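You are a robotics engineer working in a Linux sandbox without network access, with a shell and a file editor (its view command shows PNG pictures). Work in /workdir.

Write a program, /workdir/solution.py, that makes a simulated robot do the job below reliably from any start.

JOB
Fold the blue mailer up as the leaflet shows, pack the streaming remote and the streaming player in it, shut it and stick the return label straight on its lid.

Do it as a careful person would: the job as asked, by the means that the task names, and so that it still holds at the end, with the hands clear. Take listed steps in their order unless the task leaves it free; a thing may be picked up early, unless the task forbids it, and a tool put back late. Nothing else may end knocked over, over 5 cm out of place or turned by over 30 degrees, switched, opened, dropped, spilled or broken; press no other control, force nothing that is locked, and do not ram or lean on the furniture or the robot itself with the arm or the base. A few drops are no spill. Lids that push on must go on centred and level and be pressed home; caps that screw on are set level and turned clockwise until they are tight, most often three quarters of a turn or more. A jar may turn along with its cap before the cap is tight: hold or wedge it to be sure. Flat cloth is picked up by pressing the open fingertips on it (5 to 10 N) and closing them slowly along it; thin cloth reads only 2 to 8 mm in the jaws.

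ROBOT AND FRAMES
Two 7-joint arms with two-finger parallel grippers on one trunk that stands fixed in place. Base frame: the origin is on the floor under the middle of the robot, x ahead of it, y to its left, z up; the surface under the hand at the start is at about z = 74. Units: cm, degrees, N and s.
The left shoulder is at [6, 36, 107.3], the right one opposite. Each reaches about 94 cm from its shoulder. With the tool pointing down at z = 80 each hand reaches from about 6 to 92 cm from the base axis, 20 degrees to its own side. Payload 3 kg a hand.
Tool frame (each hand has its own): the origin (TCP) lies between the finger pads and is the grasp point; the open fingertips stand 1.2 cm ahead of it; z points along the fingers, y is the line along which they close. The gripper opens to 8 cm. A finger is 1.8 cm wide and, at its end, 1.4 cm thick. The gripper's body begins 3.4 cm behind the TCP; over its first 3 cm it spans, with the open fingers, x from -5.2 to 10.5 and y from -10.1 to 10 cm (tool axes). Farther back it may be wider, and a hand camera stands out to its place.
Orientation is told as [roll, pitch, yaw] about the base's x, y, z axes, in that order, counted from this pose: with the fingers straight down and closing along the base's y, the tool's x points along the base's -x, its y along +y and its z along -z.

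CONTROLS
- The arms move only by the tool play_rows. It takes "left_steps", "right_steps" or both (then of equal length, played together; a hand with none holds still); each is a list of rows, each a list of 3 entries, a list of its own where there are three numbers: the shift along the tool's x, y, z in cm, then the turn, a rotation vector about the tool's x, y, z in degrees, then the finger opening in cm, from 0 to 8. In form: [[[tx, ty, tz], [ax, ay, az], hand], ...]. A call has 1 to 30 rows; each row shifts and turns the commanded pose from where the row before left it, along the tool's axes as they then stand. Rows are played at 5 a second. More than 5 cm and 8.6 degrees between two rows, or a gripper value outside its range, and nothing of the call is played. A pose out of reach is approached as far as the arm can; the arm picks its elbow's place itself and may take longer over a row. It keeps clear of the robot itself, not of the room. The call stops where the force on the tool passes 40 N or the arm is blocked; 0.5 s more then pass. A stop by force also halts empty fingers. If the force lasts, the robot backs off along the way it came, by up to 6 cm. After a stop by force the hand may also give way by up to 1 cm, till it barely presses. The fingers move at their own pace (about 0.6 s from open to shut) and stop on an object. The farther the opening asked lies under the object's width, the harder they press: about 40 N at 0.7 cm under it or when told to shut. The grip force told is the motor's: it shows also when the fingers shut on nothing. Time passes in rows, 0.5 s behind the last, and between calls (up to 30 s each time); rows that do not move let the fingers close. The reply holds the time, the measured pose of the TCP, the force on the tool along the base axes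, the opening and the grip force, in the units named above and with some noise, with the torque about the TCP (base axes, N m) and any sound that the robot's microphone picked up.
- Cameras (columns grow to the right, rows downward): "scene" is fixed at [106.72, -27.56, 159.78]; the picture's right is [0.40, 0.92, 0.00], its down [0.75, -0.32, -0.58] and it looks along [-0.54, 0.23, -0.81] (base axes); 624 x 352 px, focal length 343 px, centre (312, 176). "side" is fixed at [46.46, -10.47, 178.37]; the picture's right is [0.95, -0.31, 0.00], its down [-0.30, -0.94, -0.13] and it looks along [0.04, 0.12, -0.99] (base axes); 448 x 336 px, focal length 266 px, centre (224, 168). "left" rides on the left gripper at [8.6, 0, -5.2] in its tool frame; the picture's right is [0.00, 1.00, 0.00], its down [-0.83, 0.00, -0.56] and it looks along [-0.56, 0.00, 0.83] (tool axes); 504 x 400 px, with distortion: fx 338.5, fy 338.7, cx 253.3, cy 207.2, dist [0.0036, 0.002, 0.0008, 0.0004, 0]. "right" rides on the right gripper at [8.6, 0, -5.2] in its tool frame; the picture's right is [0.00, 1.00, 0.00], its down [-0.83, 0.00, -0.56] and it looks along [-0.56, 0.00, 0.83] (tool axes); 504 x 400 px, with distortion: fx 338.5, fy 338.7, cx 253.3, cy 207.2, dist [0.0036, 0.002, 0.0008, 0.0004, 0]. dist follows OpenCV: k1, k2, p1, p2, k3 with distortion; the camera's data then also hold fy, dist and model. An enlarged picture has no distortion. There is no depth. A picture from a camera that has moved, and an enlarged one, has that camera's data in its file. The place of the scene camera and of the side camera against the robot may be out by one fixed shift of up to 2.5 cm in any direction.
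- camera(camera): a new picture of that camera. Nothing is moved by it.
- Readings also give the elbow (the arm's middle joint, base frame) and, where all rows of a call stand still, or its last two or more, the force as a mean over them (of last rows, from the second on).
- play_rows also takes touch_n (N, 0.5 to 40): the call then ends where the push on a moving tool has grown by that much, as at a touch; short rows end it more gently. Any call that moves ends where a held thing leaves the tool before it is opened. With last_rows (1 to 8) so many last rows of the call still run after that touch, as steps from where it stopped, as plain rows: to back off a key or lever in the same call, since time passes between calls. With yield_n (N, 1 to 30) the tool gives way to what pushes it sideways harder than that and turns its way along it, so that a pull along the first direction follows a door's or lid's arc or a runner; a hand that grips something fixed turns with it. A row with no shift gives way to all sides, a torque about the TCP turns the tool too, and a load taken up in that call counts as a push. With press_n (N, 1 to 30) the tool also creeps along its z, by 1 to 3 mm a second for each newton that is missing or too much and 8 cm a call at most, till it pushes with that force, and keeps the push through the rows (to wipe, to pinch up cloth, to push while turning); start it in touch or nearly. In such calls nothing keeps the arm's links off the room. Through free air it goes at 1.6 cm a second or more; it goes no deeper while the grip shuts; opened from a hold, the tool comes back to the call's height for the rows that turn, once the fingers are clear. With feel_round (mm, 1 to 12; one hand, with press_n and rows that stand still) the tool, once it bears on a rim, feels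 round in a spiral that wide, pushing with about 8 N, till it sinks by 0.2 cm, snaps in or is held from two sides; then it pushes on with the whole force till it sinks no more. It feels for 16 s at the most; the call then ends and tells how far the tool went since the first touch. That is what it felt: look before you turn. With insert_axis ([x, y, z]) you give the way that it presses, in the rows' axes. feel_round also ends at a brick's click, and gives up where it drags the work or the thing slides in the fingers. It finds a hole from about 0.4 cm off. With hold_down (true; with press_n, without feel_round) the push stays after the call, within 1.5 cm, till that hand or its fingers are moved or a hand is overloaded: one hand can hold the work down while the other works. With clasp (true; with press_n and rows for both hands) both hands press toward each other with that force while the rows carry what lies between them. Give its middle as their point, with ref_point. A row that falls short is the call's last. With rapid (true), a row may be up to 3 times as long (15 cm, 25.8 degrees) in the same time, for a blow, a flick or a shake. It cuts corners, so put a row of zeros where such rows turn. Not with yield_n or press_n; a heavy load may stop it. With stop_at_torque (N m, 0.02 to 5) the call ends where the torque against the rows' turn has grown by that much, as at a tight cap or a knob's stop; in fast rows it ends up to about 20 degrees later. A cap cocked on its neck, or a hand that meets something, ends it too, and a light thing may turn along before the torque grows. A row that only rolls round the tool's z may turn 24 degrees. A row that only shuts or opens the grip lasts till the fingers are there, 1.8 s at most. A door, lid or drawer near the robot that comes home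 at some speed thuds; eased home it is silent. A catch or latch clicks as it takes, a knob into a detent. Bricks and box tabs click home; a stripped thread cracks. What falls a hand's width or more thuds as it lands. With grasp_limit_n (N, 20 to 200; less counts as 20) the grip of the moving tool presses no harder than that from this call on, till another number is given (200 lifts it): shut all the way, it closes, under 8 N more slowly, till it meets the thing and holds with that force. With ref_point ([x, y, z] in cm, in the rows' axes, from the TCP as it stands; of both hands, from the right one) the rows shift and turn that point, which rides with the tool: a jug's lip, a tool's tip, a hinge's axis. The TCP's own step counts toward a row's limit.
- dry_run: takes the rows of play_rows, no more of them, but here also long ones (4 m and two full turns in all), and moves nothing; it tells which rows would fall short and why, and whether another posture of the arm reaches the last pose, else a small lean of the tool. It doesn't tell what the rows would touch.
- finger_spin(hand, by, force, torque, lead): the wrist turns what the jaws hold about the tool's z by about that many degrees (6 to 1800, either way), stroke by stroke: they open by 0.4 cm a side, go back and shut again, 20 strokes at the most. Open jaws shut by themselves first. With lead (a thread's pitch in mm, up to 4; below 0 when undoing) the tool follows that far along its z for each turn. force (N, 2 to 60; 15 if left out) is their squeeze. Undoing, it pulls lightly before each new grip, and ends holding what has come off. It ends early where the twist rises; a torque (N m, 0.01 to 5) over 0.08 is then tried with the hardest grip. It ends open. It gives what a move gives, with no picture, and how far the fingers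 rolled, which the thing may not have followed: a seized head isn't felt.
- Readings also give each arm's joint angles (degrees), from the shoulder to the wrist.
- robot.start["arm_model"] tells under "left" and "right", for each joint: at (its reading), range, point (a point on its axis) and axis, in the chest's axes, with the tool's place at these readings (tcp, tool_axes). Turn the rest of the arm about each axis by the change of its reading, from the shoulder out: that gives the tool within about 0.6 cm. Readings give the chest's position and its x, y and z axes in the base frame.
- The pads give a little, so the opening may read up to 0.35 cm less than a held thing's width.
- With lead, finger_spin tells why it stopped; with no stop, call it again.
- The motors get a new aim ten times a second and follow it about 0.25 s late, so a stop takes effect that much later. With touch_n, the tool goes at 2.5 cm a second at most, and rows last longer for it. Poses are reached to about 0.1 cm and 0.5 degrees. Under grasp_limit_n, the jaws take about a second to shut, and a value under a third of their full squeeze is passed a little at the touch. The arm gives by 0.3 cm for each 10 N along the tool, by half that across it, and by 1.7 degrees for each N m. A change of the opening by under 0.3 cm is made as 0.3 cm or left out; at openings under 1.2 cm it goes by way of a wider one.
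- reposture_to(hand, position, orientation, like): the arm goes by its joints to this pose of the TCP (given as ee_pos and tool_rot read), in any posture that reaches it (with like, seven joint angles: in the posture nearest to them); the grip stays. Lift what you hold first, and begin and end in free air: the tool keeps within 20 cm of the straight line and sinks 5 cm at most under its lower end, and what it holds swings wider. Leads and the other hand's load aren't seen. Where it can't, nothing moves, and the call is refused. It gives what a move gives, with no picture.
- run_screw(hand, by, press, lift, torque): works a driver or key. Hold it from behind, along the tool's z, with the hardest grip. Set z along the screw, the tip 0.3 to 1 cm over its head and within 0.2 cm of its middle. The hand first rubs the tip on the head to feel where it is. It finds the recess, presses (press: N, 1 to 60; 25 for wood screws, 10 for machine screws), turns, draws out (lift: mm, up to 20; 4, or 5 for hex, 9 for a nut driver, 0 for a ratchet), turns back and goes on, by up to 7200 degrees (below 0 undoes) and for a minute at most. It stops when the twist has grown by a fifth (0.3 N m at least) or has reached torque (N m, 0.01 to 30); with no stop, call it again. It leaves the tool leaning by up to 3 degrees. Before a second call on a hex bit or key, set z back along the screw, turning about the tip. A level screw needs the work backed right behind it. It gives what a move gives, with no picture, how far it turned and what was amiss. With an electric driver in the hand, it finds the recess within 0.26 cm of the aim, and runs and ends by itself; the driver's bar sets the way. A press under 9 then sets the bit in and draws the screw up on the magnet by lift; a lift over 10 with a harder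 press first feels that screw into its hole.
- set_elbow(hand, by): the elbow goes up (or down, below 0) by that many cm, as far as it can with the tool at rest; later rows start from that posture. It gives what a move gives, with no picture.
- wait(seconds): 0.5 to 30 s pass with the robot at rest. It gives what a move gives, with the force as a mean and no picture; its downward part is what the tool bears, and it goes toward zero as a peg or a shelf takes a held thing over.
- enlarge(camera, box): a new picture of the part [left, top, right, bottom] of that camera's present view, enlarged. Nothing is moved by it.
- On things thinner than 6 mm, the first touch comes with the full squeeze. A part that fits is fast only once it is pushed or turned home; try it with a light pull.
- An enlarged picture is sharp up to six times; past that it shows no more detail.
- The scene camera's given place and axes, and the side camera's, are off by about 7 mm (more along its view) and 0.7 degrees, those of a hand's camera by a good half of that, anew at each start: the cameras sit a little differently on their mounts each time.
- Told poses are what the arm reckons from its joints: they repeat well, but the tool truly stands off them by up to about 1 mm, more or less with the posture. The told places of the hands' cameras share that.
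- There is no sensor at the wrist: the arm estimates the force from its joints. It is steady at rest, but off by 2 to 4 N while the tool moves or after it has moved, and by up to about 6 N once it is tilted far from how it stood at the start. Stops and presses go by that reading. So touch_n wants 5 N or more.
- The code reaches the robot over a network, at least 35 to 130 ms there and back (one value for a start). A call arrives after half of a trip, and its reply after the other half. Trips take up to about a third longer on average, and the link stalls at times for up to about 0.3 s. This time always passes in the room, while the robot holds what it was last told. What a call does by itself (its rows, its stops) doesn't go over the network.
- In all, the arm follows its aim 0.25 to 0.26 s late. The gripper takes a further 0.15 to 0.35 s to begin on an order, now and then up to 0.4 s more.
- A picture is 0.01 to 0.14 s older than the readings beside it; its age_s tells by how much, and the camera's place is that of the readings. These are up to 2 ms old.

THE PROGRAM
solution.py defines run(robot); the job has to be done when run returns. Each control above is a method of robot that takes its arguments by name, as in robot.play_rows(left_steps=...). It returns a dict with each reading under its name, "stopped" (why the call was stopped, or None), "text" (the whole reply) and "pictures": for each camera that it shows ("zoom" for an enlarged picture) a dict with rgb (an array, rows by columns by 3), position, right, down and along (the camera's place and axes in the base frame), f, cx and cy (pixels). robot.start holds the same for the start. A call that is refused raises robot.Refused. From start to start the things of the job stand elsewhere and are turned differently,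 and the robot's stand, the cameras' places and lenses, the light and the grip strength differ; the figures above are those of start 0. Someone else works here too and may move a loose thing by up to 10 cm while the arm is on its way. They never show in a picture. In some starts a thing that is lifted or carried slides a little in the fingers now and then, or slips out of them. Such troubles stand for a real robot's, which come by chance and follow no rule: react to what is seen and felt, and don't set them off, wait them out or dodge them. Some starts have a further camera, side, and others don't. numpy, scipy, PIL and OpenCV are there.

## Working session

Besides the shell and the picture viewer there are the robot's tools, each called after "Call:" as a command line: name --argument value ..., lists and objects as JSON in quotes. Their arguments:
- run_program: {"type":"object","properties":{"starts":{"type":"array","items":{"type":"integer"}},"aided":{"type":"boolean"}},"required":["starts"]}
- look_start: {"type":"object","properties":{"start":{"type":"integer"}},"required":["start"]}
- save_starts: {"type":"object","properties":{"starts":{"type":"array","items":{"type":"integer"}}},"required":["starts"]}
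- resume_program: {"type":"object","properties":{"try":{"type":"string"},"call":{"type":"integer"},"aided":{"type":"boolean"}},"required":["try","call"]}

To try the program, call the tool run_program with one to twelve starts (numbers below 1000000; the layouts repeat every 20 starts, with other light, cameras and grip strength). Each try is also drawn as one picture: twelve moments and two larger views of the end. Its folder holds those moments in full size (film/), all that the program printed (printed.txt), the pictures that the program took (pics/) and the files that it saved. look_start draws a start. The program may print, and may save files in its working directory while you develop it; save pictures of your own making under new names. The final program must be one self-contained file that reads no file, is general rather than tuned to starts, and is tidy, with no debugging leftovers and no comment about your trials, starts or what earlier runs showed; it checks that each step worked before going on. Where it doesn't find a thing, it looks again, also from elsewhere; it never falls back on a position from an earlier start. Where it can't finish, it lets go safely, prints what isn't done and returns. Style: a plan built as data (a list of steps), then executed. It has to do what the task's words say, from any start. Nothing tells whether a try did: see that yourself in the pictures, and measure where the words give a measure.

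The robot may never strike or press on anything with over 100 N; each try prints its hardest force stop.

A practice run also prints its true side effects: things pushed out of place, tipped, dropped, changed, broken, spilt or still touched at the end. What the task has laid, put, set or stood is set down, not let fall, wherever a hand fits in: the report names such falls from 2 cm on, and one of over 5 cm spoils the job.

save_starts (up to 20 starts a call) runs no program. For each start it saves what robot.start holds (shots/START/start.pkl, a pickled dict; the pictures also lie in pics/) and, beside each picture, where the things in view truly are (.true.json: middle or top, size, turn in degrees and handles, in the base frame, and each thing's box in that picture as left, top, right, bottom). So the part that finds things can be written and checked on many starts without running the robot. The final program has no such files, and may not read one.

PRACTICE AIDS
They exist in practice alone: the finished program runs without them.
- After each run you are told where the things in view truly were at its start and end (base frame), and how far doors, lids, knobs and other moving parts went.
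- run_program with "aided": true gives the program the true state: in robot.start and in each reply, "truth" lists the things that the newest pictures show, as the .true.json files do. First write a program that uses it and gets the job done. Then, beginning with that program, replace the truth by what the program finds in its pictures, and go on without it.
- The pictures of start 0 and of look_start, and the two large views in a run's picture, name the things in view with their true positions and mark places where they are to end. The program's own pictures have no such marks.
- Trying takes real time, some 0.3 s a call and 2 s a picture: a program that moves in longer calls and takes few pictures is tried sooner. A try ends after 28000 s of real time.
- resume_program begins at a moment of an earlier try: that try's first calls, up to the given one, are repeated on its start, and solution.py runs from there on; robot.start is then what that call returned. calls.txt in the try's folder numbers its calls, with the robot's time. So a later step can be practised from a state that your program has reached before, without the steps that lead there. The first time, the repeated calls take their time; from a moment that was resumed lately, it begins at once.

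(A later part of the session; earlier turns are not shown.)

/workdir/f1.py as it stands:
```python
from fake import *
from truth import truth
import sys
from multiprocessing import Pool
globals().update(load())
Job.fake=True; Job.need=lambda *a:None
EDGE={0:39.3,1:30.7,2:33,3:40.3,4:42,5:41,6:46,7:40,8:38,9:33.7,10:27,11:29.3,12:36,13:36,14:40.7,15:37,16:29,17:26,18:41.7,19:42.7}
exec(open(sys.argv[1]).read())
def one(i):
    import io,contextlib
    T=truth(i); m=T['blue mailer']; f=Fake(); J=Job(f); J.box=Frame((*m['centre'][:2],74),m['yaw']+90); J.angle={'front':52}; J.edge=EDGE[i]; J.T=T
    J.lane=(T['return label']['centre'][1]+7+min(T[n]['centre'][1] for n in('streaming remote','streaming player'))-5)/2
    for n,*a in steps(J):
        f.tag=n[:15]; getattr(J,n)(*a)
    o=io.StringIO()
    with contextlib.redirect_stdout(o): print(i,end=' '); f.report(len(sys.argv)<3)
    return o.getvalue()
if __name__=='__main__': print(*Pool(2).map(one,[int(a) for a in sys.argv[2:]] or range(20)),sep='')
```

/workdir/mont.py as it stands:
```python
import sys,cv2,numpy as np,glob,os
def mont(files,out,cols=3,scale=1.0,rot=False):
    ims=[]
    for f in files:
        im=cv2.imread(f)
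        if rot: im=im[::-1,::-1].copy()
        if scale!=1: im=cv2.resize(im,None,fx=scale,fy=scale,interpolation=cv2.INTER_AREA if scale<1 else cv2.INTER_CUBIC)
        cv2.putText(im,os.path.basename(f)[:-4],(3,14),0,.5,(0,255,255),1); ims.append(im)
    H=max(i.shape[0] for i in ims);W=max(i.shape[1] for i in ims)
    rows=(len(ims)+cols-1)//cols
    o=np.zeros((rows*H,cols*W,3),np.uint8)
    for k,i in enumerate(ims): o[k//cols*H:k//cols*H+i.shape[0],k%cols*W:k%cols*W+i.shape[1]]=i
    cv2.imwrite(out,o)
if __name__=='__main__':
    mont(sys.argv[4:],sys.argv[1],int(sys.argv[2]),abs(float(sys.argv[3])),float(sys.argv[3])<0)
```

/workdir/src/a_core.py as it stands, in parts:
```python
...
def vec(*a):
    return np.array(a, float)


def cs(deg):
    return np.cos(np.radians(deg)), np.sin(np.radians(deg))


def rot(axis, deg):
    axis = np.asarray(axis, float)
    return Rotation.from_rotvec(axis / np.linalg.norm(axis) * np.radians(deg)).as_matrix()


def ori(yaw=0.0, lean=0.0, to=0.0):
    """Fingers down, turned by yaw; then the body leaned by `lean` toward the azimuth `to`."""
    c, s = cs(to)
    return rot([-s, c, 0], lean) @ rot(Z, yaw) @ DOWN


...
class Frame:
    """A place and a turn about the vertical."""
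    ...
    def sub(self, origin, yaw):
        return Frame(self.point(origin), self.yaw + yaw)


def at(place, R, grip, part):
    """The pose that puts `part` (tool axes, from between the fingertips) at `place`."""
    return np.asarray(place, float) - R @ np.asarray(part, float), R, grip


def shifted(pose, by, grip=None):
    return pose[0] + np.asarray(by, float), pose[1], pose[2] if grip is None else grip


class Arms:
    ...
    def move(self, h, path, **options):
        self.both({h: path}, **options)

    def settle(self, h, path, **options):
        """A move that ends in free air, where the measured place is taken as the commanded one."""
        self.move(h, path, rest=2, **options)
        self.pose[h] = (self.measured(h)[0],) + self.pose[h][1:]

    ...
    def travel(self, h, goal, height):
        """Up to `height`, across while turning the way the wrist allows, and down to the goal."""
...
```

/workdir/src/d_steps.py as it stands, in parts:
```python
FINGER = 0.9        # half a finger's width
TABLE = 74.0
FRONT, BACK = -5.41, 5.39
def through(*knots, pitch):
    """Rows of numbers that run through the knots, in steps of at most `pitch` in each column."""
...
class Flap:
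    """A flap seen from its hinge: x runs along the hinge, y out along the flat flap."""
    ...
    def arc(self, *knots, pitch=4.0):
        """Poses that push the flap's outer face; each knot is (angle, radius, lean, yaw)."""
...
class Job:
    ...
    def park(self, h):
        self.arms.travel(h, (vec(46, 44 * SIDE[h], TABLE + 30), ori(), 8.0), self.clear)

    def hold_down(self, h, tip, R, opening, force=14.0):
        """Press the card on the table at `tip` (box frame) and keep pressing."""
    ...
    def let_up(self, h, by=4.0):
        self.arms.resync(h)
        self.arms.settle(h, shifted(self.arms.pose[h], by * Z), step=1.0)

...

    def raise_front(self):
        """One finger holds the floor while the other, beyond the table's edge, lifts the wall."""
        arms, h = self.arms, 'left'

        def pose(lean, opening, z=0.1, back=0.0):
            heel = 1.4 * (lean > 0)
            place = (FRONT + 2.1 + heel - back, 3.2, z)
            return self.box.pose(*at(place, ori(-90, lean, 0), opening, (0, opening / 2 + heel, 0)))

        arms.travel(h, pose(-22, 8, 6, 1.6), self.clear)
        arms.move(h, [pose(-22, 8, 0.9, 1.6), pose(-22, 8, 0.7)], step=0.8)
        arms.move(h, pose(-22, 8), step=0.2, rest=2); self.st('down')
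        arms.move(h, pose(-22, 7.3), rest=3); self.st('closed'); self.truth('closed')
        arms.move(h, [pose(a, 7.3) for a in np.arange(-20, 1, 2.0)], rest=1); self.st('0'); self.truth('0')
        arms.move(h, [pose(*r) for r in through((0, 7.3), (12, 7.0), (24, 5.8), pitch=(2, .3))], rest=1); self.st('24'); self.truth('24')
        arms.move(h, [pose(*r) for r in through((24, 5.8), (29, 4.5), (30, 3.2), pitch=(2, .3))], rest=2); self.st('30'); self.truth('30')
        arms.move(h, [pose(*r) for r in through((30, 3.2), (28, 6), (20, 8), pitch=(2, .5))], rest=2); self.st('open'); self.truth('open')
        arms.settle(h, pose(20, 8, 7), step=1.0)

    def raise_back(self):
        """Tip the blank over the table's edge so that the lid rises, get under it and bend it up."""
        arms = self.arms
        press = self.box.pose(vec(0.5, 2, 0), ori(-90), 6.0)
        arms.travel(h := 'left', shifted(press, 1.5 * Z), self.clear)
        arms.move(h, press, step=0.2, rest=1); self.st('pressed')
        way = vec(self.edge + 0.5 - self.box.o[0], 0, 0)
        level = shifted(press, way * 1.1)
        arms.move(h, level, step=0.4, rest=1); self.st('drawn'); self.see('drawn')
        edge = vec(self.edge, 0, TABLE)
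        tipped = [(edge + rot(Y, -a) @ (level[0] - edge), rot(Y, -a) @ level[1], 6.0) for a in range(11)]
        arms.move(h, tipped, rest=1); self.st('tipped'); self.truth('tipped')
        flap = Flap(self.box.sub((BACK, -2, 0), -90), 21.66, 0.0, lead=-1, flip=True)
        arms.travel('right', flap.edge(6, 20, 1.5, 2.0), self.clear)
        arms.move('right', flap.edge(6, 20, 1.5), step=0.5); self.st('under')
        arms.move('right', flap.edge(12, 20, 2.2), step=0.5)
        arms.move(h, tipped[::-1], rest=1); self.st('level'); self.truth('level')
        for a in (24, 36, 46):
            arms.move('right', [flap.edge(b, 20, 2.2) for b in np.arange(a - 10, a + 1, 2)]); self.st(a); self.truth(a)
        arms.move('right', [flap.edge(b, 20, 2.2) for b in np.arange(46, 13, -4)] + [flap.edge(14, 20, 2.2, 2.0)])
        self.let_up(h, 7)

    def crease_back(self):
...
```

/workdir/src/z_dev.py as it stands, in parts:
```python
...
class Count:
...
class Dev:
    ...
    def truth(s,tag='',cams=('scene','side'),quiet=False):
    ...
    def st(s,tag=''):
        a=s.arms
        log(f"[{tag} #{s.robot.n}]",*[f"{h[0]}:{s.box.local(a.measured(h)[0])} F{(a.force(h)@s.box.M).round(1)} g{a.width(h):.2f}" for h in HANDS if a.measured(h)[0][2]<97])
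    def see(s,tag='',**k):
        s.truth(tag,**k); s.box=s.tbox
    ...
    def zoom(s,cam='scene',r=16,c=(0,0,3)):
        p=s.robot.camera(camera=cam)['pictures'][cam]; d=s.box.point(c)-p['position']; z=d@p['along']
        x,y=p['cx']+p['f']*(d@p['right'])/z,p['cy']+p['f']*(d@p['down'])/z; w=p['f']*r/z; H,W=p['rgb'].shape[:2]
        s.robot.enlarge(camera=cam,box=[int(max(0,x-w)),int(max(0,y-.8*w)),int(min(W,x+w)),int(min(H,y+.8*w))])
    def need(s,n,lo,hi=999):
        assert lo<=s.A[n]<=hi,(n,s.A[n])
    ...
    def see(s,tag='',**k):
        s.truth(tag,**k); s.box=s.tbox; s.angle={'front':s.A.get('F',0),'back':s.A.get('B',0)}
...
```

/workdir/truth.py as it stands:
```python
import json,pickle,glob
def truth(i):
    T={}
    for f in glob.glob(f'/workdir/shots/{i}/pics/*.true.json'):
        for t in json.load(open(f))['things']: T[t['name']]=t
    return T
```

Call:
run_program --starts '[12]' --aided true

```text
start 12: the program crashed; ended at 56 s after 34 calls; force stops 0; side effects: none; picture: runs/038_start12/film.png
truly, at the start (base frame, cm): blue mailer middle [55.3, -5.3, 74.1], turned -87.0 degrees; streaming remote middle [47.3, 25.4, 74.8], turned -68.0 degrees; blue mailer inside top [55.7, -5.3, 74.3], turned -87.0 degrees; streaming player middle [65.1, 24.0, 74.8], turned -109.0 degrees; return label middle [59.4, -44.0, 81.5], turned -78.0 degrees; blue mailer right inner wall middle [56.2, -24.1, 74.1], turned to 0.0 degrees (shut 90.0, open 0.0); blue mailer right wall top middle [56.1, -20.9, 74.1], turned to 0.0 degrees (shut 90.0, open 0.0); blue mailer right outer wall middle [55.9, -17.6, 74.1], turned to -0.0 degrees (shut 90.0, open 0.0); blue mailer right front ear middle [47.7, -17.1, 74.1], turned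 to -0.0 degrees (shut 90.0, open 0.0); blue mailer right back ear middle [64.1, -16.3, 74.1], turned to 0.0 degrees (shut 90.0, open 0.0); label feeder middle [63.4, -43.1, 77.7], turned -78.0 degrees; blue mailer front wall middle [47.0, -5.8, 74.1], turned to 0.0 degrees (shut 90.0, open 0.0); blue mailer right lid wing middle [72.4, -14.8, 74.1], turned to 0.0 degrees (shut 90.0, open 0.0); blue mailer left inner wall middle [54.3, 13.5, 74.1], turned to 0.0 degrees (shut 90.0, open 0.0); blue mailer back wall middle [63.6, -4.9, 74.1], turned to -0.0 degrees (shut 90.0, open 0.0); blue mailer left wall top middle [54.5, 10.2, 74.1], turned to 0.0 degrees (shut 90.0, open 0.0)
truly, at the end (base frame, cm): blue mailer middle [45.5, -9.0, 74.2], turned -89.0 degrees; streaming remote middle [47.3, 25.4, 74.8], turned -68.0 degrees; blue mailer inside top [45.9, -9.0, 74.3], turned -89.0 degrees; streaming player middle [65.1, 24.0, 74.8], turned -109.0 degrees; return label middle [59.4, -44.0, 81.5], turned -78.0 degrees; blue mailer front wall middle [37.6, -9.0, 75.7], turned to 32.1 degrees (shut 90.0, open 0.0); blue mailer left front ear middle [37.6, 2.3, 75.6], turned to 0.0 degrees (shut 90.0, open 0.0); blue mailer left outer wall middle [45.4, 3.3, 74.2], turned to 0.0 degrees (shut 90.0, open 0.0); blue mailer right front ear middle [37.8, -20.4, 75.6], turned to 0.0 degrees (shut 90.0, open 0.0); blue mailer left wall top middle [45.3, 6.6, 74.2], turned to 0.1 degrees (shut 90.0, open 0.0); blue mailer back wall middle [53.9, -8.9, 74.2], turned to -0.0 degrees (shut 90.0, open 0.0); blue mailer right outer wall middle [45.6, -21.3, 74.2], turned to 0.1 degrees (shut 90.0, open 0.0); blue mailer left inner wall middle [45.3, 9.9, 74.2], turned to -0.0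 degrees (shut 90.0, open 0.0); blue mailer left back ear middle [53.6, 2.5, 74.2], turned to 0.0 degrees (shut 90.0, open 0.0); blue mailer right wall top middle [45.6, -24.5, 74.2], turned to 0.1 degrees (shut 90.0, open 0.0); blue mailer right back ear middle [53.8, -20.2, 74.2], turned to 0.0 degrees (shut 90.0, open 0.0)
truly, parts that move: blue mailer right inner wall turns from 90 (shut) to 0 (open) degrees: 0 at the start, 0 to 0 on the way, -0 at the end; blue mailer right wall top turns from 90 (shut) to 0 (open) degrees: 0 at the start, 0 to 0.1 on the way, 0.1 at the end; blue mailer right outer wall turns from 90 (shut) to 0 (open) degrees: -0 at the start, -0 to 0.1 on the way, 0.1 at the end; blue mailer right front ear turns from 90 (shut) to 0 (open) degrees: -0 at the start, -0 to -0 on the way, 0 at the end; blue mailer right back ear turns from 90 (shut) to 0 (open) degrees: 0 at the start, 0 to 0 on the way, 0 at the end; blue mailer front wall turns from 90 (shut) to 0 (open) degrees: 0 at the start, 0 to 62.8 on the way, 32.1 at the end; blue mailer right lid wing turns from 90 (shut) to 0 (open) degrees: 0 at the start, 0 to 0 on the way, 0 at the end; blue mailer left inner wall turns from 90 (shut) to 0 (open) degrees: 0 at the start, 0 to 0 on the way, -0 at the end
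Traceback (most recent call last):
  File "solution.py", line 426, in run
    J.raise_front(); J.see('front'); J.need('F',35)
                                     ~~~~~~^^^^^^^^
  File "solution.py", line 409, in need
    assert lo<=s.A[n]<=hi,(n,s.A[n])
           ^^^^^^^^^^^^^^
AssertionError: ('F', 32.1)
```

```bash
cd /workdir; ./lg
```

```text
/workdir/runs/038_start12
  <start #2>  | box [55.31 -5.35] 2.8 z 74.1 tilt 0
36 -9.0
[pressed #7] l:[-0.03 12.23  0.34] F[-1.5  1.8  7.4] g0.00 r:[ -0.   -12.23   0.35] F[-2.   0.9  7.3] g0.00
[dragged #9] l:[-12.57   9.21   0.33] F[4.5 1.5 8. ] g0.00 r:[-13.65 -15.32   0.34] F[4.8 0.9 5.1] g0.00
  <dragged #13>  | box [42.98 -8.9 ] 1.0 z 74.2 tilt 0
[42.3 -9.  74. ]
[down #16] l:[-7.01  3.23 -1.2 ] F[-2.1  1.1  2.8] g8.01
[closed #17] l:[-6.65  3.18 -1.09] F[-0.4  0.9  4.5] g7.35
  <closed #19>  | box [43.02 -8.94] 0.8 z 74.1 tilt 0
[0 #20] l:[-6.94  3.1   0.39] F[1.2 0.2 4.6] g7.30
  <0 #22> F=19 | box [43. -9.] 1.2 z 74.2 tilt 1
[24 #23] l:[-5.96  3.15  2.02] F[-0.2 -0.1  5.7] g5.87
  <24 #25> F=58 | box [43.32 -9.  ] 1.0 z 74.2 tilt 1
[30 #26] l:[-4.7  3.2  1.8] F[ 0.3 -0.7  7.5] g3.23
  <30 #28> F=63 | box [45.3  -8.94] 0.6 z 74.1 tilt 0
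[open #29] l:[-7.    3.16  2.11] F[ 2.8 -0.4  4.6] g8.01
  <open #31> F=32 | box [45.5  -8.96] 0.6 z 74.2 tilt 0
  <front #34> F=32 | box [45.5  -8.96] 0.6 z 74.2 tilt 0
```

```bash
cd /workdir; python3 - <<'E'
s=open('src/d_steps.py').read()
i=s.index('    def raise_front'); j=s.index('    def raise_back')
s=s[:i]+'''    def raise_front(self):
        """One finger holds the floor while the other, beyond the table's edge, rolls the wall up."""
        arms, h, inner = self.arms, 'left', 2.0

        def pose(lean, opening, z=-0.05, back=0.0):
            heel = 1.4 * (lean > 0)
            place = (FRONT + inner + heel - back, 3.2, z)
            return self.box.pose(*at(place, ori(-90, lean, 0), opening, (0, opening / 2 + heel, 0)))

        def stroke(angles, up):
            """Leans and openings that keep the wall's edge at one spot `up` the outer finger."""
            leans = np.arange(-17, 30.1, 0.5)
            (c, s), heel = cs(leans), 1.4 * (leans > 0)
            for angle in angles:
                u, z = rot(Y, angle)[::2, ::2] @ (-5.8, -0.15) - (inner, 0.15)
                k = np.argmin(np.abs((u - heel) * s + z * c - up))
                yield pose(leans[k], min(8, (z * s - (u - heel) * c - heel)[k]))

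        arms.travel(h, pose(-17, 8, 6, 1.6), self.clear)
        arms.move(h, [pose(-17, 8, 0.9, 1.6), pose(-17, 8, 0.7)], step=0.8)
        arms.move(h, pose(-17, 8), step=0.2, rest=2); self.st('down')
        arms.move(h, pose(-17, 7.4), rest=3); self.st('closed')
        arms.move(h, list(stroke(range(4, 49, 3), 1.9)), rest=1); self.st('A'); self.truth('A')
        arms.move(h, [pose(*r) for r in through((14, 7.2), (0, 8), (-17, 8), pitch=(3, 1))], rest=1); self.st('back'); self.truth('back')
        arms.move(h, list(stroke([20] * 4, 3.9)) + list(stroke(range(20, 71, 3), 3.9)), rest=1); self.st('70'); self.truth('70')
        arms.move(h, list(stroke(range(70, 122, 3), 3.8)), rest=2); self.st('120'); self.truth('120')
        arms.move(h, [pose(*r) for r in through((30, 1.5), (28, 5), (18, 8), pitch=(2, .5))], rest=2); self.st('open'); self.truth('open')
        arms.settle(h, pose(18, 8, 7), step=1.0)

'''+s[j:]
open('src/d_steps.py','w').write(s)
E
cat > src/y_run.py <<'E'


def run(robot):
    robot=Count(robot)
    J=type('J',(Job,Dev),{})(robot); arms=J.arms
    J.see('start'); J.edge=36
    J.raise_front(); J.see('front'); J.need('F',35)
    J.raise_back(); J.see('back 1'); J.need('B',12)
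    J.crease_back(); J.see('back 2')
E
./mk
```

```text
(no output)
```

Call:
resume_program --try "038_start12" --call 11 --aided true

```text
start 12: the program crashed; ended at 99 s after 51 calls; force stops 0; side effects: none; picture: runs/039_start12/film.png
truly, at the start (base frame, cm): blue mailer middle [55.3, -5.3, 74.1], turned -87.0 degrees; streaming remote middle [47.3, 25.4, 74.8], turned -68.0 degrees; blue mailer inside top [55.7, -5.3, 74.3], turned -87.0 degrees; streaming player middle [65.1, 24.0, 74.8], turned -109.0 degrees; return label middle [59.4, -44.0, 81.5], turned -78.0 degrees; blue mailer right inner wall middle [56.2, -24.1, 74.1], turned to 0.0 degrees (shut 90.0, open 0.0); blue mailer right wall top middle [56.1, -20.9, 74.1], turned to 0.0 degrees (shut 90.0, open 0.0); blue mailer right outer wall middle [55.9, -17.6, 74.1], turned to -0.0 degrees (shut 90.0, open 0.0); blue mailer right front ear middle [47.7, -17.1, 74.1], turned to -0.0 degrees (shut 90.0, open 0.0); blue mailer right back ear middle [64.1, -16.3, 74.1], turned to 0.0 degrees (shut 90.0, open 0.0); label feeder middle [63.4, -43.1, 77.7], turned -78.0 degrees; blue mailer front wall middle [47.0, -5.8, 74.1], turned to 0.0 degrees (shut 90.0, open 0.0); blue mailer right lid wing middle [72.4, -14.8, 74.1], turned to 0.0 degrees (shut 90.0, open 0.0); blue mailer left inner wall middle [54.3, 13.5, 74.1], turned to 0.0 degrees (shut 90.0, open 0.0); blue mailer back wall middle [63.6, -4.9, 74.1], turned to -0.0 degrees (shut 90.0, open 0.0); blue mailer left wall top middle [54.5, 10.2, 74.1], turned to 0.0 degrees (shut 90.0, open 0.0)
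truly, at the end (base frame, cm): blue mailer middle [37.2, -9.1, 75.0], turned -90.0 degrees; streaming remote middle [47.3, 25.4, 74.8], turned -68.0 degrees; streaming player middle [65.1, 24.0, 74.8], turned -109.0 degrees; return label middle [59.4, -44.0, 81.5], turned -78.0 degrees; blue mailer tuck flap middle [61.5, -8.9, 75.4], turned to 1.4 degrees (shut 90.0, open 0.0); blue mailer front wall middle [29.7, -9.2, 77.7], turned to 33.1 degrees (shut 90.0, open 0.0); blue mailer left front ear middle [29.7, 2.2, 77.6], turned to 0.0 degrees (shut 90.0, open 0.0); blue mailer left outer wall middle [37.1, 3.2, 75.0], turned to -0.0 degrees (shut 90.0, open 0.0); blue mailer back wall middle [45.5, -9.0, 74.2], turned to 8.2 degrees (shut 90.0, open 0.0); blue mailer lid middle [53.7, -9.0, 74.6], turned to 5.6 degrees (shut 90.0, open 0.0); blue mailer left wall top middle [37.1, 6.5, 75.0], turned to 0.1 degrees (shut 90.0, open 0.0); blue mailer left back ear middle [45.3, 2.3, 74.2], turned to 0.0 degrees (shut 90.0, open 0.0); blue mailer right lid wing middle [53.8, -19.3, 74.6], turned to 0.0 degrees (shut 90.0, open 0.0); blue mailer right front ear middle [29.9, -20.5, 77.6], turned to 0.0 degrees (shut 90.0, open 0.0); blue mailer right outer wall middle [37.3, -21.4, 75.0], turned to -0.0 degrees (shut 90.0, open 0.0); blue mailer left lid wing middle [53.7, 1.4, 74.6], turned to 0.0 degrees (shut 90.0, open 0.0)
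truly, parts that move: blue mailer right inner wall turns from 90 (shut) to 0 (open) degrees: 0 at the start, 0 to 0 on the way, -0 at the end; blue mailer right wall top turns from 90 (shut) to 0 (open) degrees: 0 at the start, 0 to 0.1 on the way, 0.1 at the end; blue mailer right outer wall turns from 90 (shut) to 0 (open) degrees: -0 at the start, -0 to -0 on the way, -0 at the end; blue mailer right front ear turns from 90 (shut) to 0 (open) degrees: -0 at the start, -0 to -0 on the way, 0 at the end; blue mailer right back ear turns from 90 (shut) to 0 (open) degrees: 0 at the start, 0 to 0 on the way, 0 at the end; blue mailer front wall turns from 90 (shut) to 0 (open) degrees: 0 at the start, 0 to 74.1 on the way, 33.1 at the end; blue mailer right lid wing turns from 90 (shut) to 0 (open) degrees: 0 at the start, 0 to 0 on the way, 0 at the end; blue mailer left inner wall turns from 90 (shut) to 0 (open) degrees: 0 at the start, 0 to 0 on the way, -0 at the end
Traceback (most recent call last):
  File "solution.py", line 434, in run
    J.raise_back(); J.see('back 1'); J.need('B',12)
                                     ~~~~~~^^^^^^^^
  File "solution.py", line 419, in need
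    assert lo<=s.A[n]<=hi,(n,s.A[n])
           ^^^^^^^^^^^^^^
AssertionError: ('B', 8.2)
```

```bash
cd /workdir; ./lg
```

```text
/workdir/runs/039_start12
  <start #2>  | box [42.98 -8.9 ] 1.0 z 74.2 tilt 0
[down #5] l:[-7.17  3.16 -0.9 ] F[-1.4  2.7  4.9] g8.01
[closed #6] l:[-6.85  3.09 -0.82] F[-0.7  0.8  5.7] g7.44
[A #7] l:[-6.57  3.08  1.45] F[-0.7 -0.5  5.5] g7.02
  <A #9> F=42 | box [43.1 -9. ] 0.7 z 74.2 tilt 1
[back #10] l:[-7.08  3.15 -0.87] F[0.8 0.8 7.5] g7.90
  <back #12> F=18 | box [43.28 -8.92] 1.0 z 74.1 tilt 0
[70 #13] l:[-5.83  3.09  1.  ] F[0.1 0.3 5.5] g5.28
  <70 #15> F=46 | box [43.48 -9.  ] 1.0 z 74.1 tilt 0
[120 #16] l:[-3.93  3.02  1.64] F[-5.2  1.9 20.9] g2.16
  <120 #18> F=74 | box [45.48 -9.04] 0.4 z 74.1 tilt 0
[open #19] l:[-6.82  3.11  1.87] F[3.5 0.3 8. ] g7.99
  <open #21> F=42 | box [45.52 -8.9 ] 0.2 z 74.1 tilt 0
  <front #24> F=42 | box [45.5  -8.86] 0.6 z 74.2 tilt 0
[pressed #26] l:[0.54 1.95 0.33] F[-1.3  1.9  8.9] g6.05
[drawn #27] l:[-9.34  1.9   0.39] F[2.7 0.2 9.6] g6.05
  <drawn #29> F=34 | box [37.38 -9.12] 1.0 z 74.2 tilt 1
[tipped #30] l:[-1.29  2.09  0.48] F[ 1.6 -0.  10.9] g6.05
  <tipped #32> F=34 | box [37.28 -9.14] 0.8 z 74.5 tilt 11
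[under #34] l:[-1.3   2.09  0.48] F[ 1.7  0.1 11.3] g6.05 r:[27.26 -2.06  0.68] F[-0.4 -0.2 -2.2] g0.00
[level #36] l:[-1.38  2.13  0.41] F[ 0.9  0.3 12. ] g6.05 r:[26.68 -2.07  2.19] F[ 0.2  0.7 -1.4] g0.00
  <level #38> B=6 F=33 lid=5 | box [37.2  -9.14] 0.6 z 74.2 tilt 1
[24 #39] l:[-1.39  2.13  0.41] F[ 0.8  0.4 12. ] g6.05 r:[25.36 -2.03  6.53] F[ 3.3  0.6 -2. ] g0.00
  <24 #41> B=12 F=33 lid=12 tuck=4 | box [37.2  -9.14] 0.6 z 74.2 tilt 2
[36 #42] l:[-1.41  2.13  0.41] F[ 0.8  0.3 11.9] g6.05 r:[23.04 -2.06 10.44] F[ 4.1  0.5 -0.9] g0.00
  <36 #44> B=19 F=33 lid=18 tuck=5 | box [37.18 -9.14] 0.4 z 74.2 tilt 2
[46 #45] l:[-1.41  2.12  0.41] F[ 0.8  0.4 11.8] g6.05 r:[20.5  -2.04 13.35] F[ 3.   1.4 -1.8] g0.00
  <46 #47> B=28 F=33 lid=20 tuck=5 | box [37.18 -9.14] 0.4 z 74.2 tilt 2
  <back 1 #51> B=8 F=33 lid=6 | box [37.24 -9.1 ] 0.2 z 75.0 tilt 8
```

```bash
cd /workdir; python3 mont.py v/a.png 2 1 shots/12/pics/000_left.png runs/039_start12/film/$(ls runs/039_start12/film | sed -n 6p); ls runs/039_start12/film
```

```text
00_0s.png
01_14s.png
02_31s.png
03_44s.png
04_47s.png
05_52s.png
06_64s.png
07_75s.png
08_83s.png
09_90s.png
10_99s.png
11_99s.png
```

View /workdir/v/a.png

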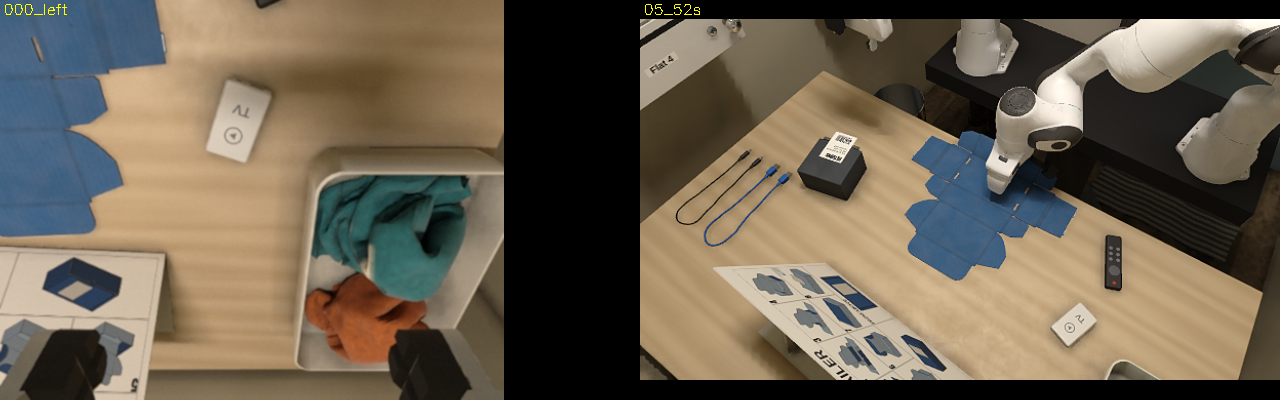

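```bash
cd /workdir; python3 - <<'E'
s=open('src/d_steps.py').read()
i=s.index('    def raise_front')
s=s[:i]+'''    def raise_front(self):
        """One finger holds the floor while the other, beyond the table's edge, rolls the wall up."""
        arms, h, inner = self.arms, 'left', 2.0

        def pose(lean, opening, z=-0.4, back=0.0):
            heel = 1.4 * (lean > 0)
            place = (FRONT + inner + heel - back, 3.2, z)
            return self.box.pose(*at(place, ori(-90, lean, 0), opening, (0, opening / 2 + heel, 0)))

        def bearing(angle):
            """The pose with the upper corner of the outer pad on the wall, 5 cm from its crease."""
            leans = np.arange(-17, 30.1, 0.5)
            (c, s), (cos, sin), heel = cs(leans), cs(angle), 1.4 * (leans > 0)
            u, z = inner + heel + PAD * s, PAD * c
            span = (u * sin + z * cos + 0.15) / np.maximum(c * sin - s * cos, 1e-3)
            k = np.argmin(np.abs((z + span * s) * sin - (u - span * c) * cos - 5.0))
            return pose(leans[k], float(np.clip(span[k] - heel[k], 1.4, 8)))

        arms.travel(h, pose(-17, 8, 6, 1.6), self.clear)
        arms.move(h, [pose(-17, 8, 0.9, 1.6), pose(-17, 8, 0.7)], step=0.8)
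        arms.move(h, pose(-17, 8), step=0.2, rest=1); self.st('down')
        arms.move(h, pose(-17, 7.2), rest=3); self.st('closed')
        arms.move(h, [bearing(a) for a in range(4, 61, 3)], rest=1); self.st('58'); self.truth('58')
        arms.move(h, [bearing(a) for a in range(61, 92, 3)], rest=1); self.st('91'); self.truth('91')
        arms.move(h, [bearing(a) for a in range(94, 119, 3)], rest=2); self.st('118'); self.truth('118')
        arms.move(h, [pose(*r) for r in through((30, 1.6, -0.4), (28, 5, -0.1), (18, 8, 0.5), pitch=(2, .5, 1))], rest=2); self.st('open')
        arms.settle(h, pose(18, 8, 7), step=1.0)

    def raise_back(self):
        """Tip the blank over the table's edge so that the lid rises, get under it and bend it up."""
        arms, h = self.arms, 'left'
        press = self.box.pose(vec(0.5, 2, -0.05), ori(-90), 6.0)
        arms.travel(h, shifted(press, 1.5 * Z), self.clear)
        arms.move(h, press, step=0.2, rest=1); self.st('pressed')
        way = vec(self.edge + 0.5 - self.box.o[0], 0, 0)
        level = shifted(press, way * 1.1)
        arms.move(h, level, step=0.4, rest=1); self.st('drawn'); self.see('drawn')
        edge = vec(self.edge, 0, TABLE)
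        tipped = [(edge + rot(Y, -a) @ (level[0] - edge), rot(Y, -a) @ level[1], 6.0) for a in range(13)]
        arms.move(h, tipped, rest=1); self.st('tipped'); self.truth('tipped')
        flap = Flap(self.box.sub((BACK, -2, 0), -90), 21.66, 0.0, lead=-1, flip=True)
        arms.travel('right', flap.edge(7, 22, 1.5, 2.0), self.clear)
        arms.move('right', flap.edge(7, 22, 1.5), step=0.5); self.st('under')
        arms.move('right', flap.edge(14, 24, 2.2), step=0.5)
        arms.move(h, tipped[::-1], rest=1); self.st('level'); self.truth('level')
        lift = [flap.edge(b, 24 + (b - 14) * 0.45, 2.2, -0.3) for b in np.arange(14, 53, 2)]
        arms.move('right', lift); self.st(52); self.truth(52)
        arms.move('right', lift[::-2] + [flap.edge(12, 22, 2.2, 2.0)]); self.truth('down')
        self.park('right')
        way = vec(max(self.edge + 2, 45) - self.box.o[0], 0, 0)
        arms.move(h, shifted(level, way * 1.1), step=0.4, rest=1); self.st('drawn'); self.see('drawn')
        self.let_up(h, 7)

    def crease_back(self):
        arms = self.arms
        self.hold_down('left', (0, 17.5), ori(-90, 20, 90), 7.0, 20); self.see('held')
        flap = Flap(self.box.sub((BACK, 2, 0), -90), 21.66, 0.0, lead=-1, flip=True)
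        arms.travel('right', flap.edge(7, 20, 1.5, 2.0), self.clear)
        arms.move('right', flap.edge(7, 20, 1.5), step=0.5)
        arms.move('right', [flap.edge(b, 20 + (b - 8) * 0.45, 2.2, -0.3) for b in np.arange(10, 63, 2.5)]); self.st(62); self.truth(62)
        arms.move('right', flap.arc((64, 19, 45, 0), (85, 14, 42, 0), pitch=2.5)); self.st(85); self.truth(85)
        arms.move('right', flap.arc((85, 14, 42, 0), (130, 13, 15, 0), pitch=2.5)); self.st(130); self.truth(130)
        for a in (140, 148, 155):
            arms.move('right', flap.arc((a - 7, 13, 15, 0), (a, 13, 15, 0), pitch=2.5)); self.st(a); self.truth(a)
        arms.move('right', flap.arc((155, 13, 15, 0), (130, 13, 15, 0), (100, 14, 35, 0), (68, 18, 40, 0), (66, 25, 20, 0)))
        self.clear = TABLE + 26
        self.let_up('left')
'''
s=s.replace("TABLE = 74.0","PAD = 1.8           # length of a finger's pad\nTABLE = 74.0")
open('src/d_steps.py','w').write(s)
E
./mk
cat > s1.py <<'E'
def steps(J):
    goal=Frame((J.edge+6.3,J.lane,TABLE),0)
    xs=[J.edge+.5,max(J.edge+2,45),max(J.edge+2,45)]
    J.see=lambda *a: setattr(J,'box',Frame((xs.pop(0),J.lane,74),0))
    return [('drag',Frame((J.box.o[0],J.lane,TABLE),J.box.yaw/2),goal),('park','right'),('raise_front',),('raise_back',),('crease_back',)]
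E
python3 f1.py s1.py
```

```text
0 !!crease_back      gap  4.0 box/hand2    err22.8 margin   0 r2 own  16 low -2.9 box
1 !!crease_back      gap  4.0 box/hand2    err26.5 margin   0 r2 own  16 low -2.8 box
2 !!crease_back      gap  4.0 box/hand2    err 0.3 margin  18 r2 own  22 low  3.4 cam
3 !!raise_back       gap  9.1 w6/elb       err 0.3 margin  18 r2 own  23 low  2.7 hand2
!!crease_back      gap  4.0 box/hand2    err20.3 margin   0 r4 own  16 low  1.2 box
4 !!crease_back      gap  4.0 box/hand2    err 4.4 margin   3 r4 own  19 low  3.4 cam
5 !!crease_back      gap  4.0 box/hand2    err16.6 margin   0 r2 own  18 low -2.9 box
6 !!raise_back       gap  1.2 w6/elb       err 0.6 margin  20 r2 own  24 low  2.7 hand2
!!crease_back      gap  4.0 box/hand2    err 4.0 margin  11 r4 own  24 low  3.4 cam
7 !!crease_back      gap  4.0 box/hand2    err 2.3 margin   3 r4 own  20 low  3.4 cam
8 !!crease_back      gap  4.0 box/hand2    err 0.1 margin  20 r2 own  22 low  3.4 cam
9 !!crease_back      gap  4.0 box/hand2    err 7.8 margin   0 r4 own  18 low  1.2 box
10 !!crease_back      gap  4.0 box/hand2    err 7.3 margin   0 r4 own  18 low  1.8 box
11 !!park             gap 13.2 w6/bulge     err 0.0 margin   3 r4 own  11 low 10.5 hand2
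!!crease_back      gap  4.0 box/hand2    err 0.2 margin  19 r2 own  22 low  3.4 cam
12 !!crease_back      gap  4.0 box/hand2    err 1.3 margin  15 r2 own  20 low  3.4 cam
13 !!crease_back      gap  4.0 box/hand2    err14.1 margin   0 r4 own  17 low -2.3 box
14 !!raise_back       gap  9.0 w6/fore2     err 1.6 margin  12 r2 own  23 low  2.7 hand2
!!crease_back      gap  4.0 box/hand2    err20.3 margin   0 r2 own  16 low -2.8 box
15 !!crease_back      gap  4.0 box/hand2    err24.7 margin   0 r2 own  16 low -2.9 box
16 !!park             gap 13.4 box/box      err 0.0 margin   4 r4 own  11 low 10.5 hand2
!!crease_back      gap  4.0 box/hand2    err 0.8 margin  15 r2 own  21 low  3.4 cam
17 !!drag             gap  3.8 w6/bulge     err 0.0 margin   8 r4 own  12 low  4.5 hand2
!!crease_back      gap  4.0 box/hand2    err12.1 margin   0 r2 own  18 low -2.5 box
18 !!crease_back      gap  4.0 box/hand2    err13.3 margin   0 r2 own  18 low -2.5 box
19 !!crease_back      gap  4.0 box/hand2    err11.3 margin   0 r4 own  19 low -2.3 box
```

Call:
resume_program --try "038_start12" --call 11 --aided true

```text
start 12: the program crashed; ended at 101 s after 46 calls; force stops 0; side effects: none; picture: runs/040_start12/film.png
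truly, at the start (base frame, cm): blue mailer middle [55.3, -5.3, 74.1], turned -87.0 degrees; streaming remote middle [47.3, 25.4, 74.8], turned -68.0 degrees; blue mailer inside top [55.7, -5.3, 74.3], turned -87.0 degrees; streaming player middle [65.1, 24.0, 74.8], turned -109.0 degrees; return label middle [59.4, -44.0, 81.5], turned -78.0 degrees; blue mailer right inner wall middle [56.2, -24.1, 74.1], turned to 0.0 degrees (shut 90.0, open 0.0); blue mailer right wall top middle [56.1, -20.9, 74.1], turned to 0.0 degrees (shut 90.0, open 0.0); blue mailer right outer wall middle [55.9, -17.6, 74.1], turned to -0.0 degrees (shut 90.0, open 0.0); blue mailer right front ear middle [47.7, -17.1, 74.1], turned to -0.0 degrees (shut 90.0, open 0.0); blue mailer right back ear middle [64.1, -16.3, 74.1], turned to 0.0 degrees (shut 90.0, open 0.0); label feeder middle [63.4, -43.1, 77.7], turned -78.0 degrees; blue mailer front wall middle [47.0, -5.8, 74.1], turned to 0.0 degrees (shut 90.0, open 0.0); blue mailer right lid wing middle [72.4, -14.8, 74.1], turned to 0.0 degrees (shut 90.0, open 0.0); blue mailer left inner wall middle [54.3, 13.5, 74.1], turned to 0.0 degrees (shut 90.0, open 0.0); blue mailer back wall middle [63.6, -4.9, 74.1], turned to -0.0 degrees (shut 90.0, open 0.0); blue mailer left wall top middle [54.5, 10.2, 74.1], turned to 0.0 degrees (shut 90.0, open 0.0)
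truly, at the end (base frame, cm): blue mailer middle [43.1, -9.3, 75.1], turned -91.0 degrees; streaming remote middle [47.3, 25.4, 74.8], turned -68.0 degrees; streaming player middle [65.1, 24.0, 74.8], turned -109.0 degrees; return label middle [59.4, -44.0, 81.5], turned -78.0 degrees; blue mailer front wall middle [36.4, -9.2, 78.7], turned to 52.6 degrees (shut 90.0, open 0.0); blue mailer back wall middle [51.3, -9.5, 74.2], turned to 10.2 degrees (shut 90.0, open 0.0); blue mailer left outer wall middle [43.3, 3.0, 75.1], turned to 0.0 degrees (shut 90.0, open 0.0); blue mailer left front ear middle [36.7, 2.1, 78.6], turned to 0.0 degrees (shut 90.0, open 0.0); blue mailer left back ear middle [51.4, 1.9, 74.2], turned to 0.0 degrees (shut 90.0, open 0.0); blue mailer left wall top middle [43.3, 6.2, 75.2], turned to 0.1 degrees (shut 90.0, open 0.0); blue mailer right outer wall middle [42.8, -21.6, 75.1], turned to 0.0 degrees (shut 90.0, open 0.0); blue mailer right front ear middle [36.3, -20.6, 78.6], turned to 0.0 degrees (shut 90.0, open 0.0); blue mailer lid middle [59.5, -9.6, 74.4], turned to 2.5 degrees (shut 90.0, open 0.0); blue mailer right back ear middle [51.0, -20.9, 74.2], turned to 0.0 degrees (shut 90.0, open 0.0); blue mailer left inner wall middle [43.4, 9.5, 75.2], turned to -0.0 degrees (shut 90.0, open 0.0); blue mailer left lid wing middle [59.7, 0.7, 74.4], turned to 0.0 degrees (shut 90.0, open 0.0)
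truly, parts that move: blue mailer right inner wall turns from 90 (shut) to 0 (open) degrees: 0 at the start, 0 to 0 on the way, -0 at the end; blue mailer right wall top turns from 90 (shut) to 0 (open) degrees: 0 at the start, 0 to 0.1 on the way, 0.1 at the end; blue mailer right outer wall turns from 90 (shut) to 0 (open) degrees: -0 at the start, -0 to 0.1 on the way, 0 at the end; blue mailer right front ear turns from 90 (shut) to 0 (open) degrees: -0 at the start, -0 to -0 on the way, 0 at the end; blue mailer right back ear turns from 90 (shut) to 0 (open) degrees: 0 at the start, 0 to 0 on the way, 0 at the end; blue mailer front wall turns from 90 (shut) to 0 (open) degrees: 0 at the start, 0 to 113 on the way, 52.6 at the end; blue mailer right lid wing turns from 90 (shut) to 0 (open) degrees: 0 at the start, 0 to 0 on the way, 0 at the end; blue mailer left inner wall turns from 90 (shut) to 0 (open) degrees: 0 at the start, 0 to 0 on the way, -0 at the end
Traceback (most recent call last):
  File "solution.py", line 439, in run
    J.raise_back(); J.see('back 1'); J.need('B',12)
                                     ~~~~~~^^^^^^^^
  File "solution.py", line 424, in need
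    assert lo<=s.A[n]<=hi,(n,s.A[n])
           ^^^^^^^^^^^^^^
AssertionError: ('B', 10.2)
```

```bash
cd /workdir; ./lg
```

```text
/workdir/runs/040_start12
  <start #2>  | box [42.98 -8.9 ] 1.0 z 74.2 tilt 0
[down #5] l:[-7.15  3.13 -0.96] F[-4.8  4.9 11.9] g8.01
[closed #6] l:[-6.74  3.06 -0.83] F[-2.   2.4 12.9] g7.26
[58 #7] l:[-5.95  3.03  1.58] F[-2.   0.9 12.7] g5.81
  <58 #9> F=56 | box [43.08 -9.04] 0.8 z 74.1 tilt 0
[91 #10] l:[-4.67  3.01  1.8 ] F[-0.1  0.2 16.8] g3.63
  <91 #12> F=89 | box [43.2  -9.06] 0.6 z 74.1 tilt 0
[118 #13] l:[-3.98  3.01  1.41] F[-2.4  1.3 17.9] g1.98
  <118 #15> F=113 | box [43.2  -9.06] 0.6 z 74.1 tilt 0
[open #16] l:[-7.12  3.18  2.18] F[ 0.8 -0.6  1.4] g7.99
  <front #19> F=60 | box [43.5  -8.96] 0.6 z 74.2 tilt 0
[pressed #21] l:[0.59 1.98 0.32] F[-0.5  3.9  9.5] g5.98
[drawn #22] l:[-7.07  1.96  0.33] F[3.8 1.  9.2] g5.96
  <drawn #24> F=53 | box [37.4  -9.18] 0.6 z 74.2 tilt 0
[tipped #25] l:[-1.17  2.07  0.49] F[ 0.8  1.1 12.5] g5.98
  <tipped #27> F=53 | box [37.2  -9.24] 0.6 z 74.5 tilt 12
[under #29] l:[-1.2   2.07  0.49] F[ 0.4  1.1 12.3] g5.98 r:[27.15 -1.98  1.04] F[0.6 1.  1.1] g0.00
[level #31] l:[-1.18  2.08  0.34] F[ 1.2  2.6 12.2] g5.98 r:[26.35 -1.97  2.96] F[ 0.7  0.4 -2.4] g0.00
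  <level #33> B=8 F=53 lid=6 | box [37.18 -9.24] 0.4 z 74.2 tilt 0
[52 #34] l:[-1.25  2.04  0.31] F[-2.8  3.  14.1] g5.96 r:[17.62 -2.03 14.89] F[1.2 0.8 0.7] g0.00
  <52 #36> B=40 F=53 lid=16 tuck=4 | box [37.02 -9.26] 0.4 z 74.2 tilt 1
  <down #39> B=15 F=53 lid=3 | box [37.02 -9.26] 0.4 z 74.1 tilt 0
[drawn #41] l:[7.13 1.95 0.35] F[-4.3  0.5 12. ] g5.98
  <drawn #43> B=7 F=53 lid=3 | box [42.9  -9.48] -1.2 z 74.1 tilt 0
  <back 1 #46> B=10 F=53 lid=2 | box [43.06 -9.32] -1.0 z 75.1 tilt 10
```

```bash
cd /workdir; python3 - <<'E'
s=open('src/d_steps.py').read()
s=s.replace("vec(0.5, 2, -0.05)","vec(0.5, 4, -0.05)").replace("(BACK, -2, 0), -90","(BACK, -4, 0), -90")
s=s.replace("flap.edge(7, 22, 1.5","flap.edge(7, 18, 1.5").replace("flap.edge(14, 24, 2.2)","flap.edge(14, 20, 2.2)").replace("24 + (b - 14) * 0.45","20 + (b - 14) * 0.25").replace("flap.edge(12, 22, 2.2, 2.0)","flap.edge(12, 18, 2.2, 2.0)")
s=s.replace("max(self.edge + 2, 45)","max(self.edge + 2, 41)")
s=s.replace("flap.edge(7, 20, 1.5","flap.edge(7, 16, 1.5").replace("20 + (b - 8) * 0.45","16 + (b - 8) * 0.22")
s=s.replace("(64, 19, 45, 0), (85, 14, 42, 0)","(64, 19, 28, 0), (88, 14, 33, 0)").replace("(85, 14, 42, 0), (130","(88, 14, 33, 0), (130")
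s=s.replace("(100, 14, 35, 0), (68, 18, 40, 0), (66, 25, 20, 0)","(100, 14, 30, 0), (70, 18, 30, 0), (66, 25, 15, 0)")
s=s.replace("(BACK, 2, 0), -90","(BACK, 0, 0), -90")
open('src/d_steps.py','w').write(s)
E
sed -i 's/J.edge+2,45/J.edge+2,41/g' s1.py; python3 f1.py s1.py
cat > src/y_run.py <<'E'


def run(robot):
    robot=Count(robot)
    J=type('J',(Job,Dev),{})(robot); arms=J.arms
    J.see('start'); J.edge=36
    J.crease_back(); J.see('back 2'); J.park('right'); J.see('end'); J.zoom()
E
./mk; tail -5 runs/040_start12/calls.txt
```

```text
0 !!crease_back      gap  4.5 w5/hand1     err 0.1 margin  16 l4 own  13 low  3.4 cam
1 !!crease_back      gap  4.3 w5/hand1     err 0.1 margin  15 l4 own  12 low  3.4 cam
2 3 !!crease_back      gap  4.8 w5/hand1     err 0.7 margin  17 l4 own  14 low  3.4 cam
4 5 6 7 8 9 10 11 !!park             gap 13.2 w6/bulge     err 0.0 margin   3 r4 own  11 low 10.5 hand2
12 13 14 !!crease_back      gap  4.7 w5/hand1     err 2.5 margin   1 r4 own  14 low  3.4 cam
15 !!crease_back      gap  4.2 w5/hand1     err 0.6 margin  14 l4 own  12 low  3.4 cam
16 !!park             gap 13.4 box/box      err 0.0 margin   4 r4 own  11 low 10.5 hand2
17 !!drag             gap  3.8 w6/bulge     err 0.0 margin   8 r4 own  12 low  4.5 hand2
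18 19 
53 98.6 s camera
54 98.6 s camera
55 101.0 s play_rows
56 101.1 s camera
57 101.2 s camera
```

Call:
resume_program --try "040_start12" --call 55 --aided true

```text
start 12: the program ran to its end; ended at 145 s after 37 calls; force stops 0; side effects: none; picture: runs/041_start12/film.png
truly, at the start (base frame, cm): blue mailer middle [55.3, -5.3, 74.1], turned -87.0 degrees; streaming remote middle [47.3, 25.4, 74.8], turned -68.0 degrees; blue mailer inside top [55.7, -5.3, 74.3], turned -87.0 degrees; streaming player middle [65.1, 24.0, 74.8], turned -109.0 degrees; return label middle [59.4, -44.0, 81.5], turned -78.0 degrees; blue mailer right inner wall middle [56.2, -24.1, 74.1], turned to 0.0 degrees (shut 90.0, open 0.0); blue mailer right wall top middle [56.1, -20.9, 74.1], turned to 0.0 degrees (shut 90.0, open 0.0); blue mailer right outer wall middle [55.9, -17.6, 74.1], turned to -0.0 degrees (shut 90.0, open 0.0); blue mailer right front ear middle [47.7, -17.1, 74.1], turned to -0.0 degrees (shut 90.0, open 0.0); blue mailer right back ear middle [64.1, -16.3, 74.1], turned to 0.0 degrees (shut 90.0, open 0.0); label feeder middle [63.4, -43.1, 77.7], turned -78.0 degrees; blue mailer front wall middle [47.0, -5.8, 74.1], turned to 0.0 degrees (shut 90.0, open 0.0); blue mailer right lid wing middle [72.4, -14.8, 74.1], turned to 0.0 degrees (shut 90.0, open 0.0); blue mailer left inner wall middle [54.3, 13.5, 74.1], turned to 0.0 degrees (shut 90.0, open 0.0); blue mailer back wall middle [63.6, -4.9, 74.1], turned to -0.0 degrees (shut 90.0, open 0.0); blue mailer left wall top middle [54.5, 10.2, 74.1], turned to 0.0 degrees (shut 90.0, open 0.0)
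truly, at the end (base frame, cm): blue mailer middle [42.9, -9.5, 74.2], turned -91.0 degrees; streaming remote middle [47.3, 25.4, 74.8], turned -68.0 degrees; blue mailer inside top [43.3, -9.5, 74.3], turned -91.0 degrees; streaming player middle [65.1, 24.0, 74.8], turned -109.0 degrees; return label middle [59.4, -44.0, 81.5], turned -78.0 degrees; blue mailer left inner wall middle [43.4, 9.3, 74.1], turned to 0.2 degrees (shut 90.0, open 0.0); blue mailer left wall top middle [43.3, 6.1, 74.2], turned to -0.2 degrees (shut 90.0, open 0.0); blue mailer left outer wall middle [43.2, 2.8, 74.2], turned to 0.0 degrees (shut 90.0, open 0.0); blue mailer left front ear middle [36.0, 2.1, 76.4], turned to 0.0 degrees (shut 90.0, open 0.0); blue mailer left back ear middle [50.4, 1.7, 76.3], turned to 0.0 degrees (shut 90.0, open 0.0); blue mailer left lid wing middle [51.6, 0.7, 83.9], turned to 0.0 degrees (shut 90.0, open 0.0); blue mailer front wall middle [35.7, -9.3, 76.4], turned to 51.5 degrees (shut 90.0, open 0.0); blue mailer back wall middle [50.2, -9.6, 76.4], turned to 50.2 degrees (shut 90.0, open 0.0); blue mailer lid middle [51.4, -9.7, 83.9], turned to 47.3 degrees (shut 90.0, open 0.0); blue mailer tuck flap middle [50.4, -9.6, 91.6], turned to -1.2 degrees (shut 90.0, open 0.0); blue mailer right lid wing middle [51.2, -20.0, 83.9], turned to 0.0 degrees (shut 90.0, open 0.0)
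truly, parts that move: blue mailer right inner wall turns from 90 (shut) to 0 (open) degrees: 0 at the start, 0 to 0 on the way, 0 at the end; blue mailer right wall top turns from 90 (shut) to 0 (open) degrees: 0 at the start, 0 to 0.1 on the way, 0.1 at the end; blue mailer right outer wall turns from 90 (shut) to 0 (open) degrees: -0 at the start, -0 to 0.1 on the way, 0.1 at the end; blue mailer right front ear turns from 90 (shut) to 0 (open) degrees: -0 at the start, -0 to -0 on the way, 0 at the end; blue mailer right back ear turns from 90 (shut) to 0 (open) degrees: 0 at the start, 0 to 0 on the way, 0 at the end; blue mailer front wall turns from 90 (shut) to 0 (open) degrees: 0 at the start, 0 to 113 on the way, 51.5 at the end; blue mailer right lid wing turns from 90 (shut) to 0 (open) degrees: 0 at the start, 0 to 0 on the way, 0 at the end; blue mailer left inner wall turns from 90 (shut) to 0 (open) degrees: 0 at the start, -0.1 to 0.4 on the way, 0.2 at the end
```

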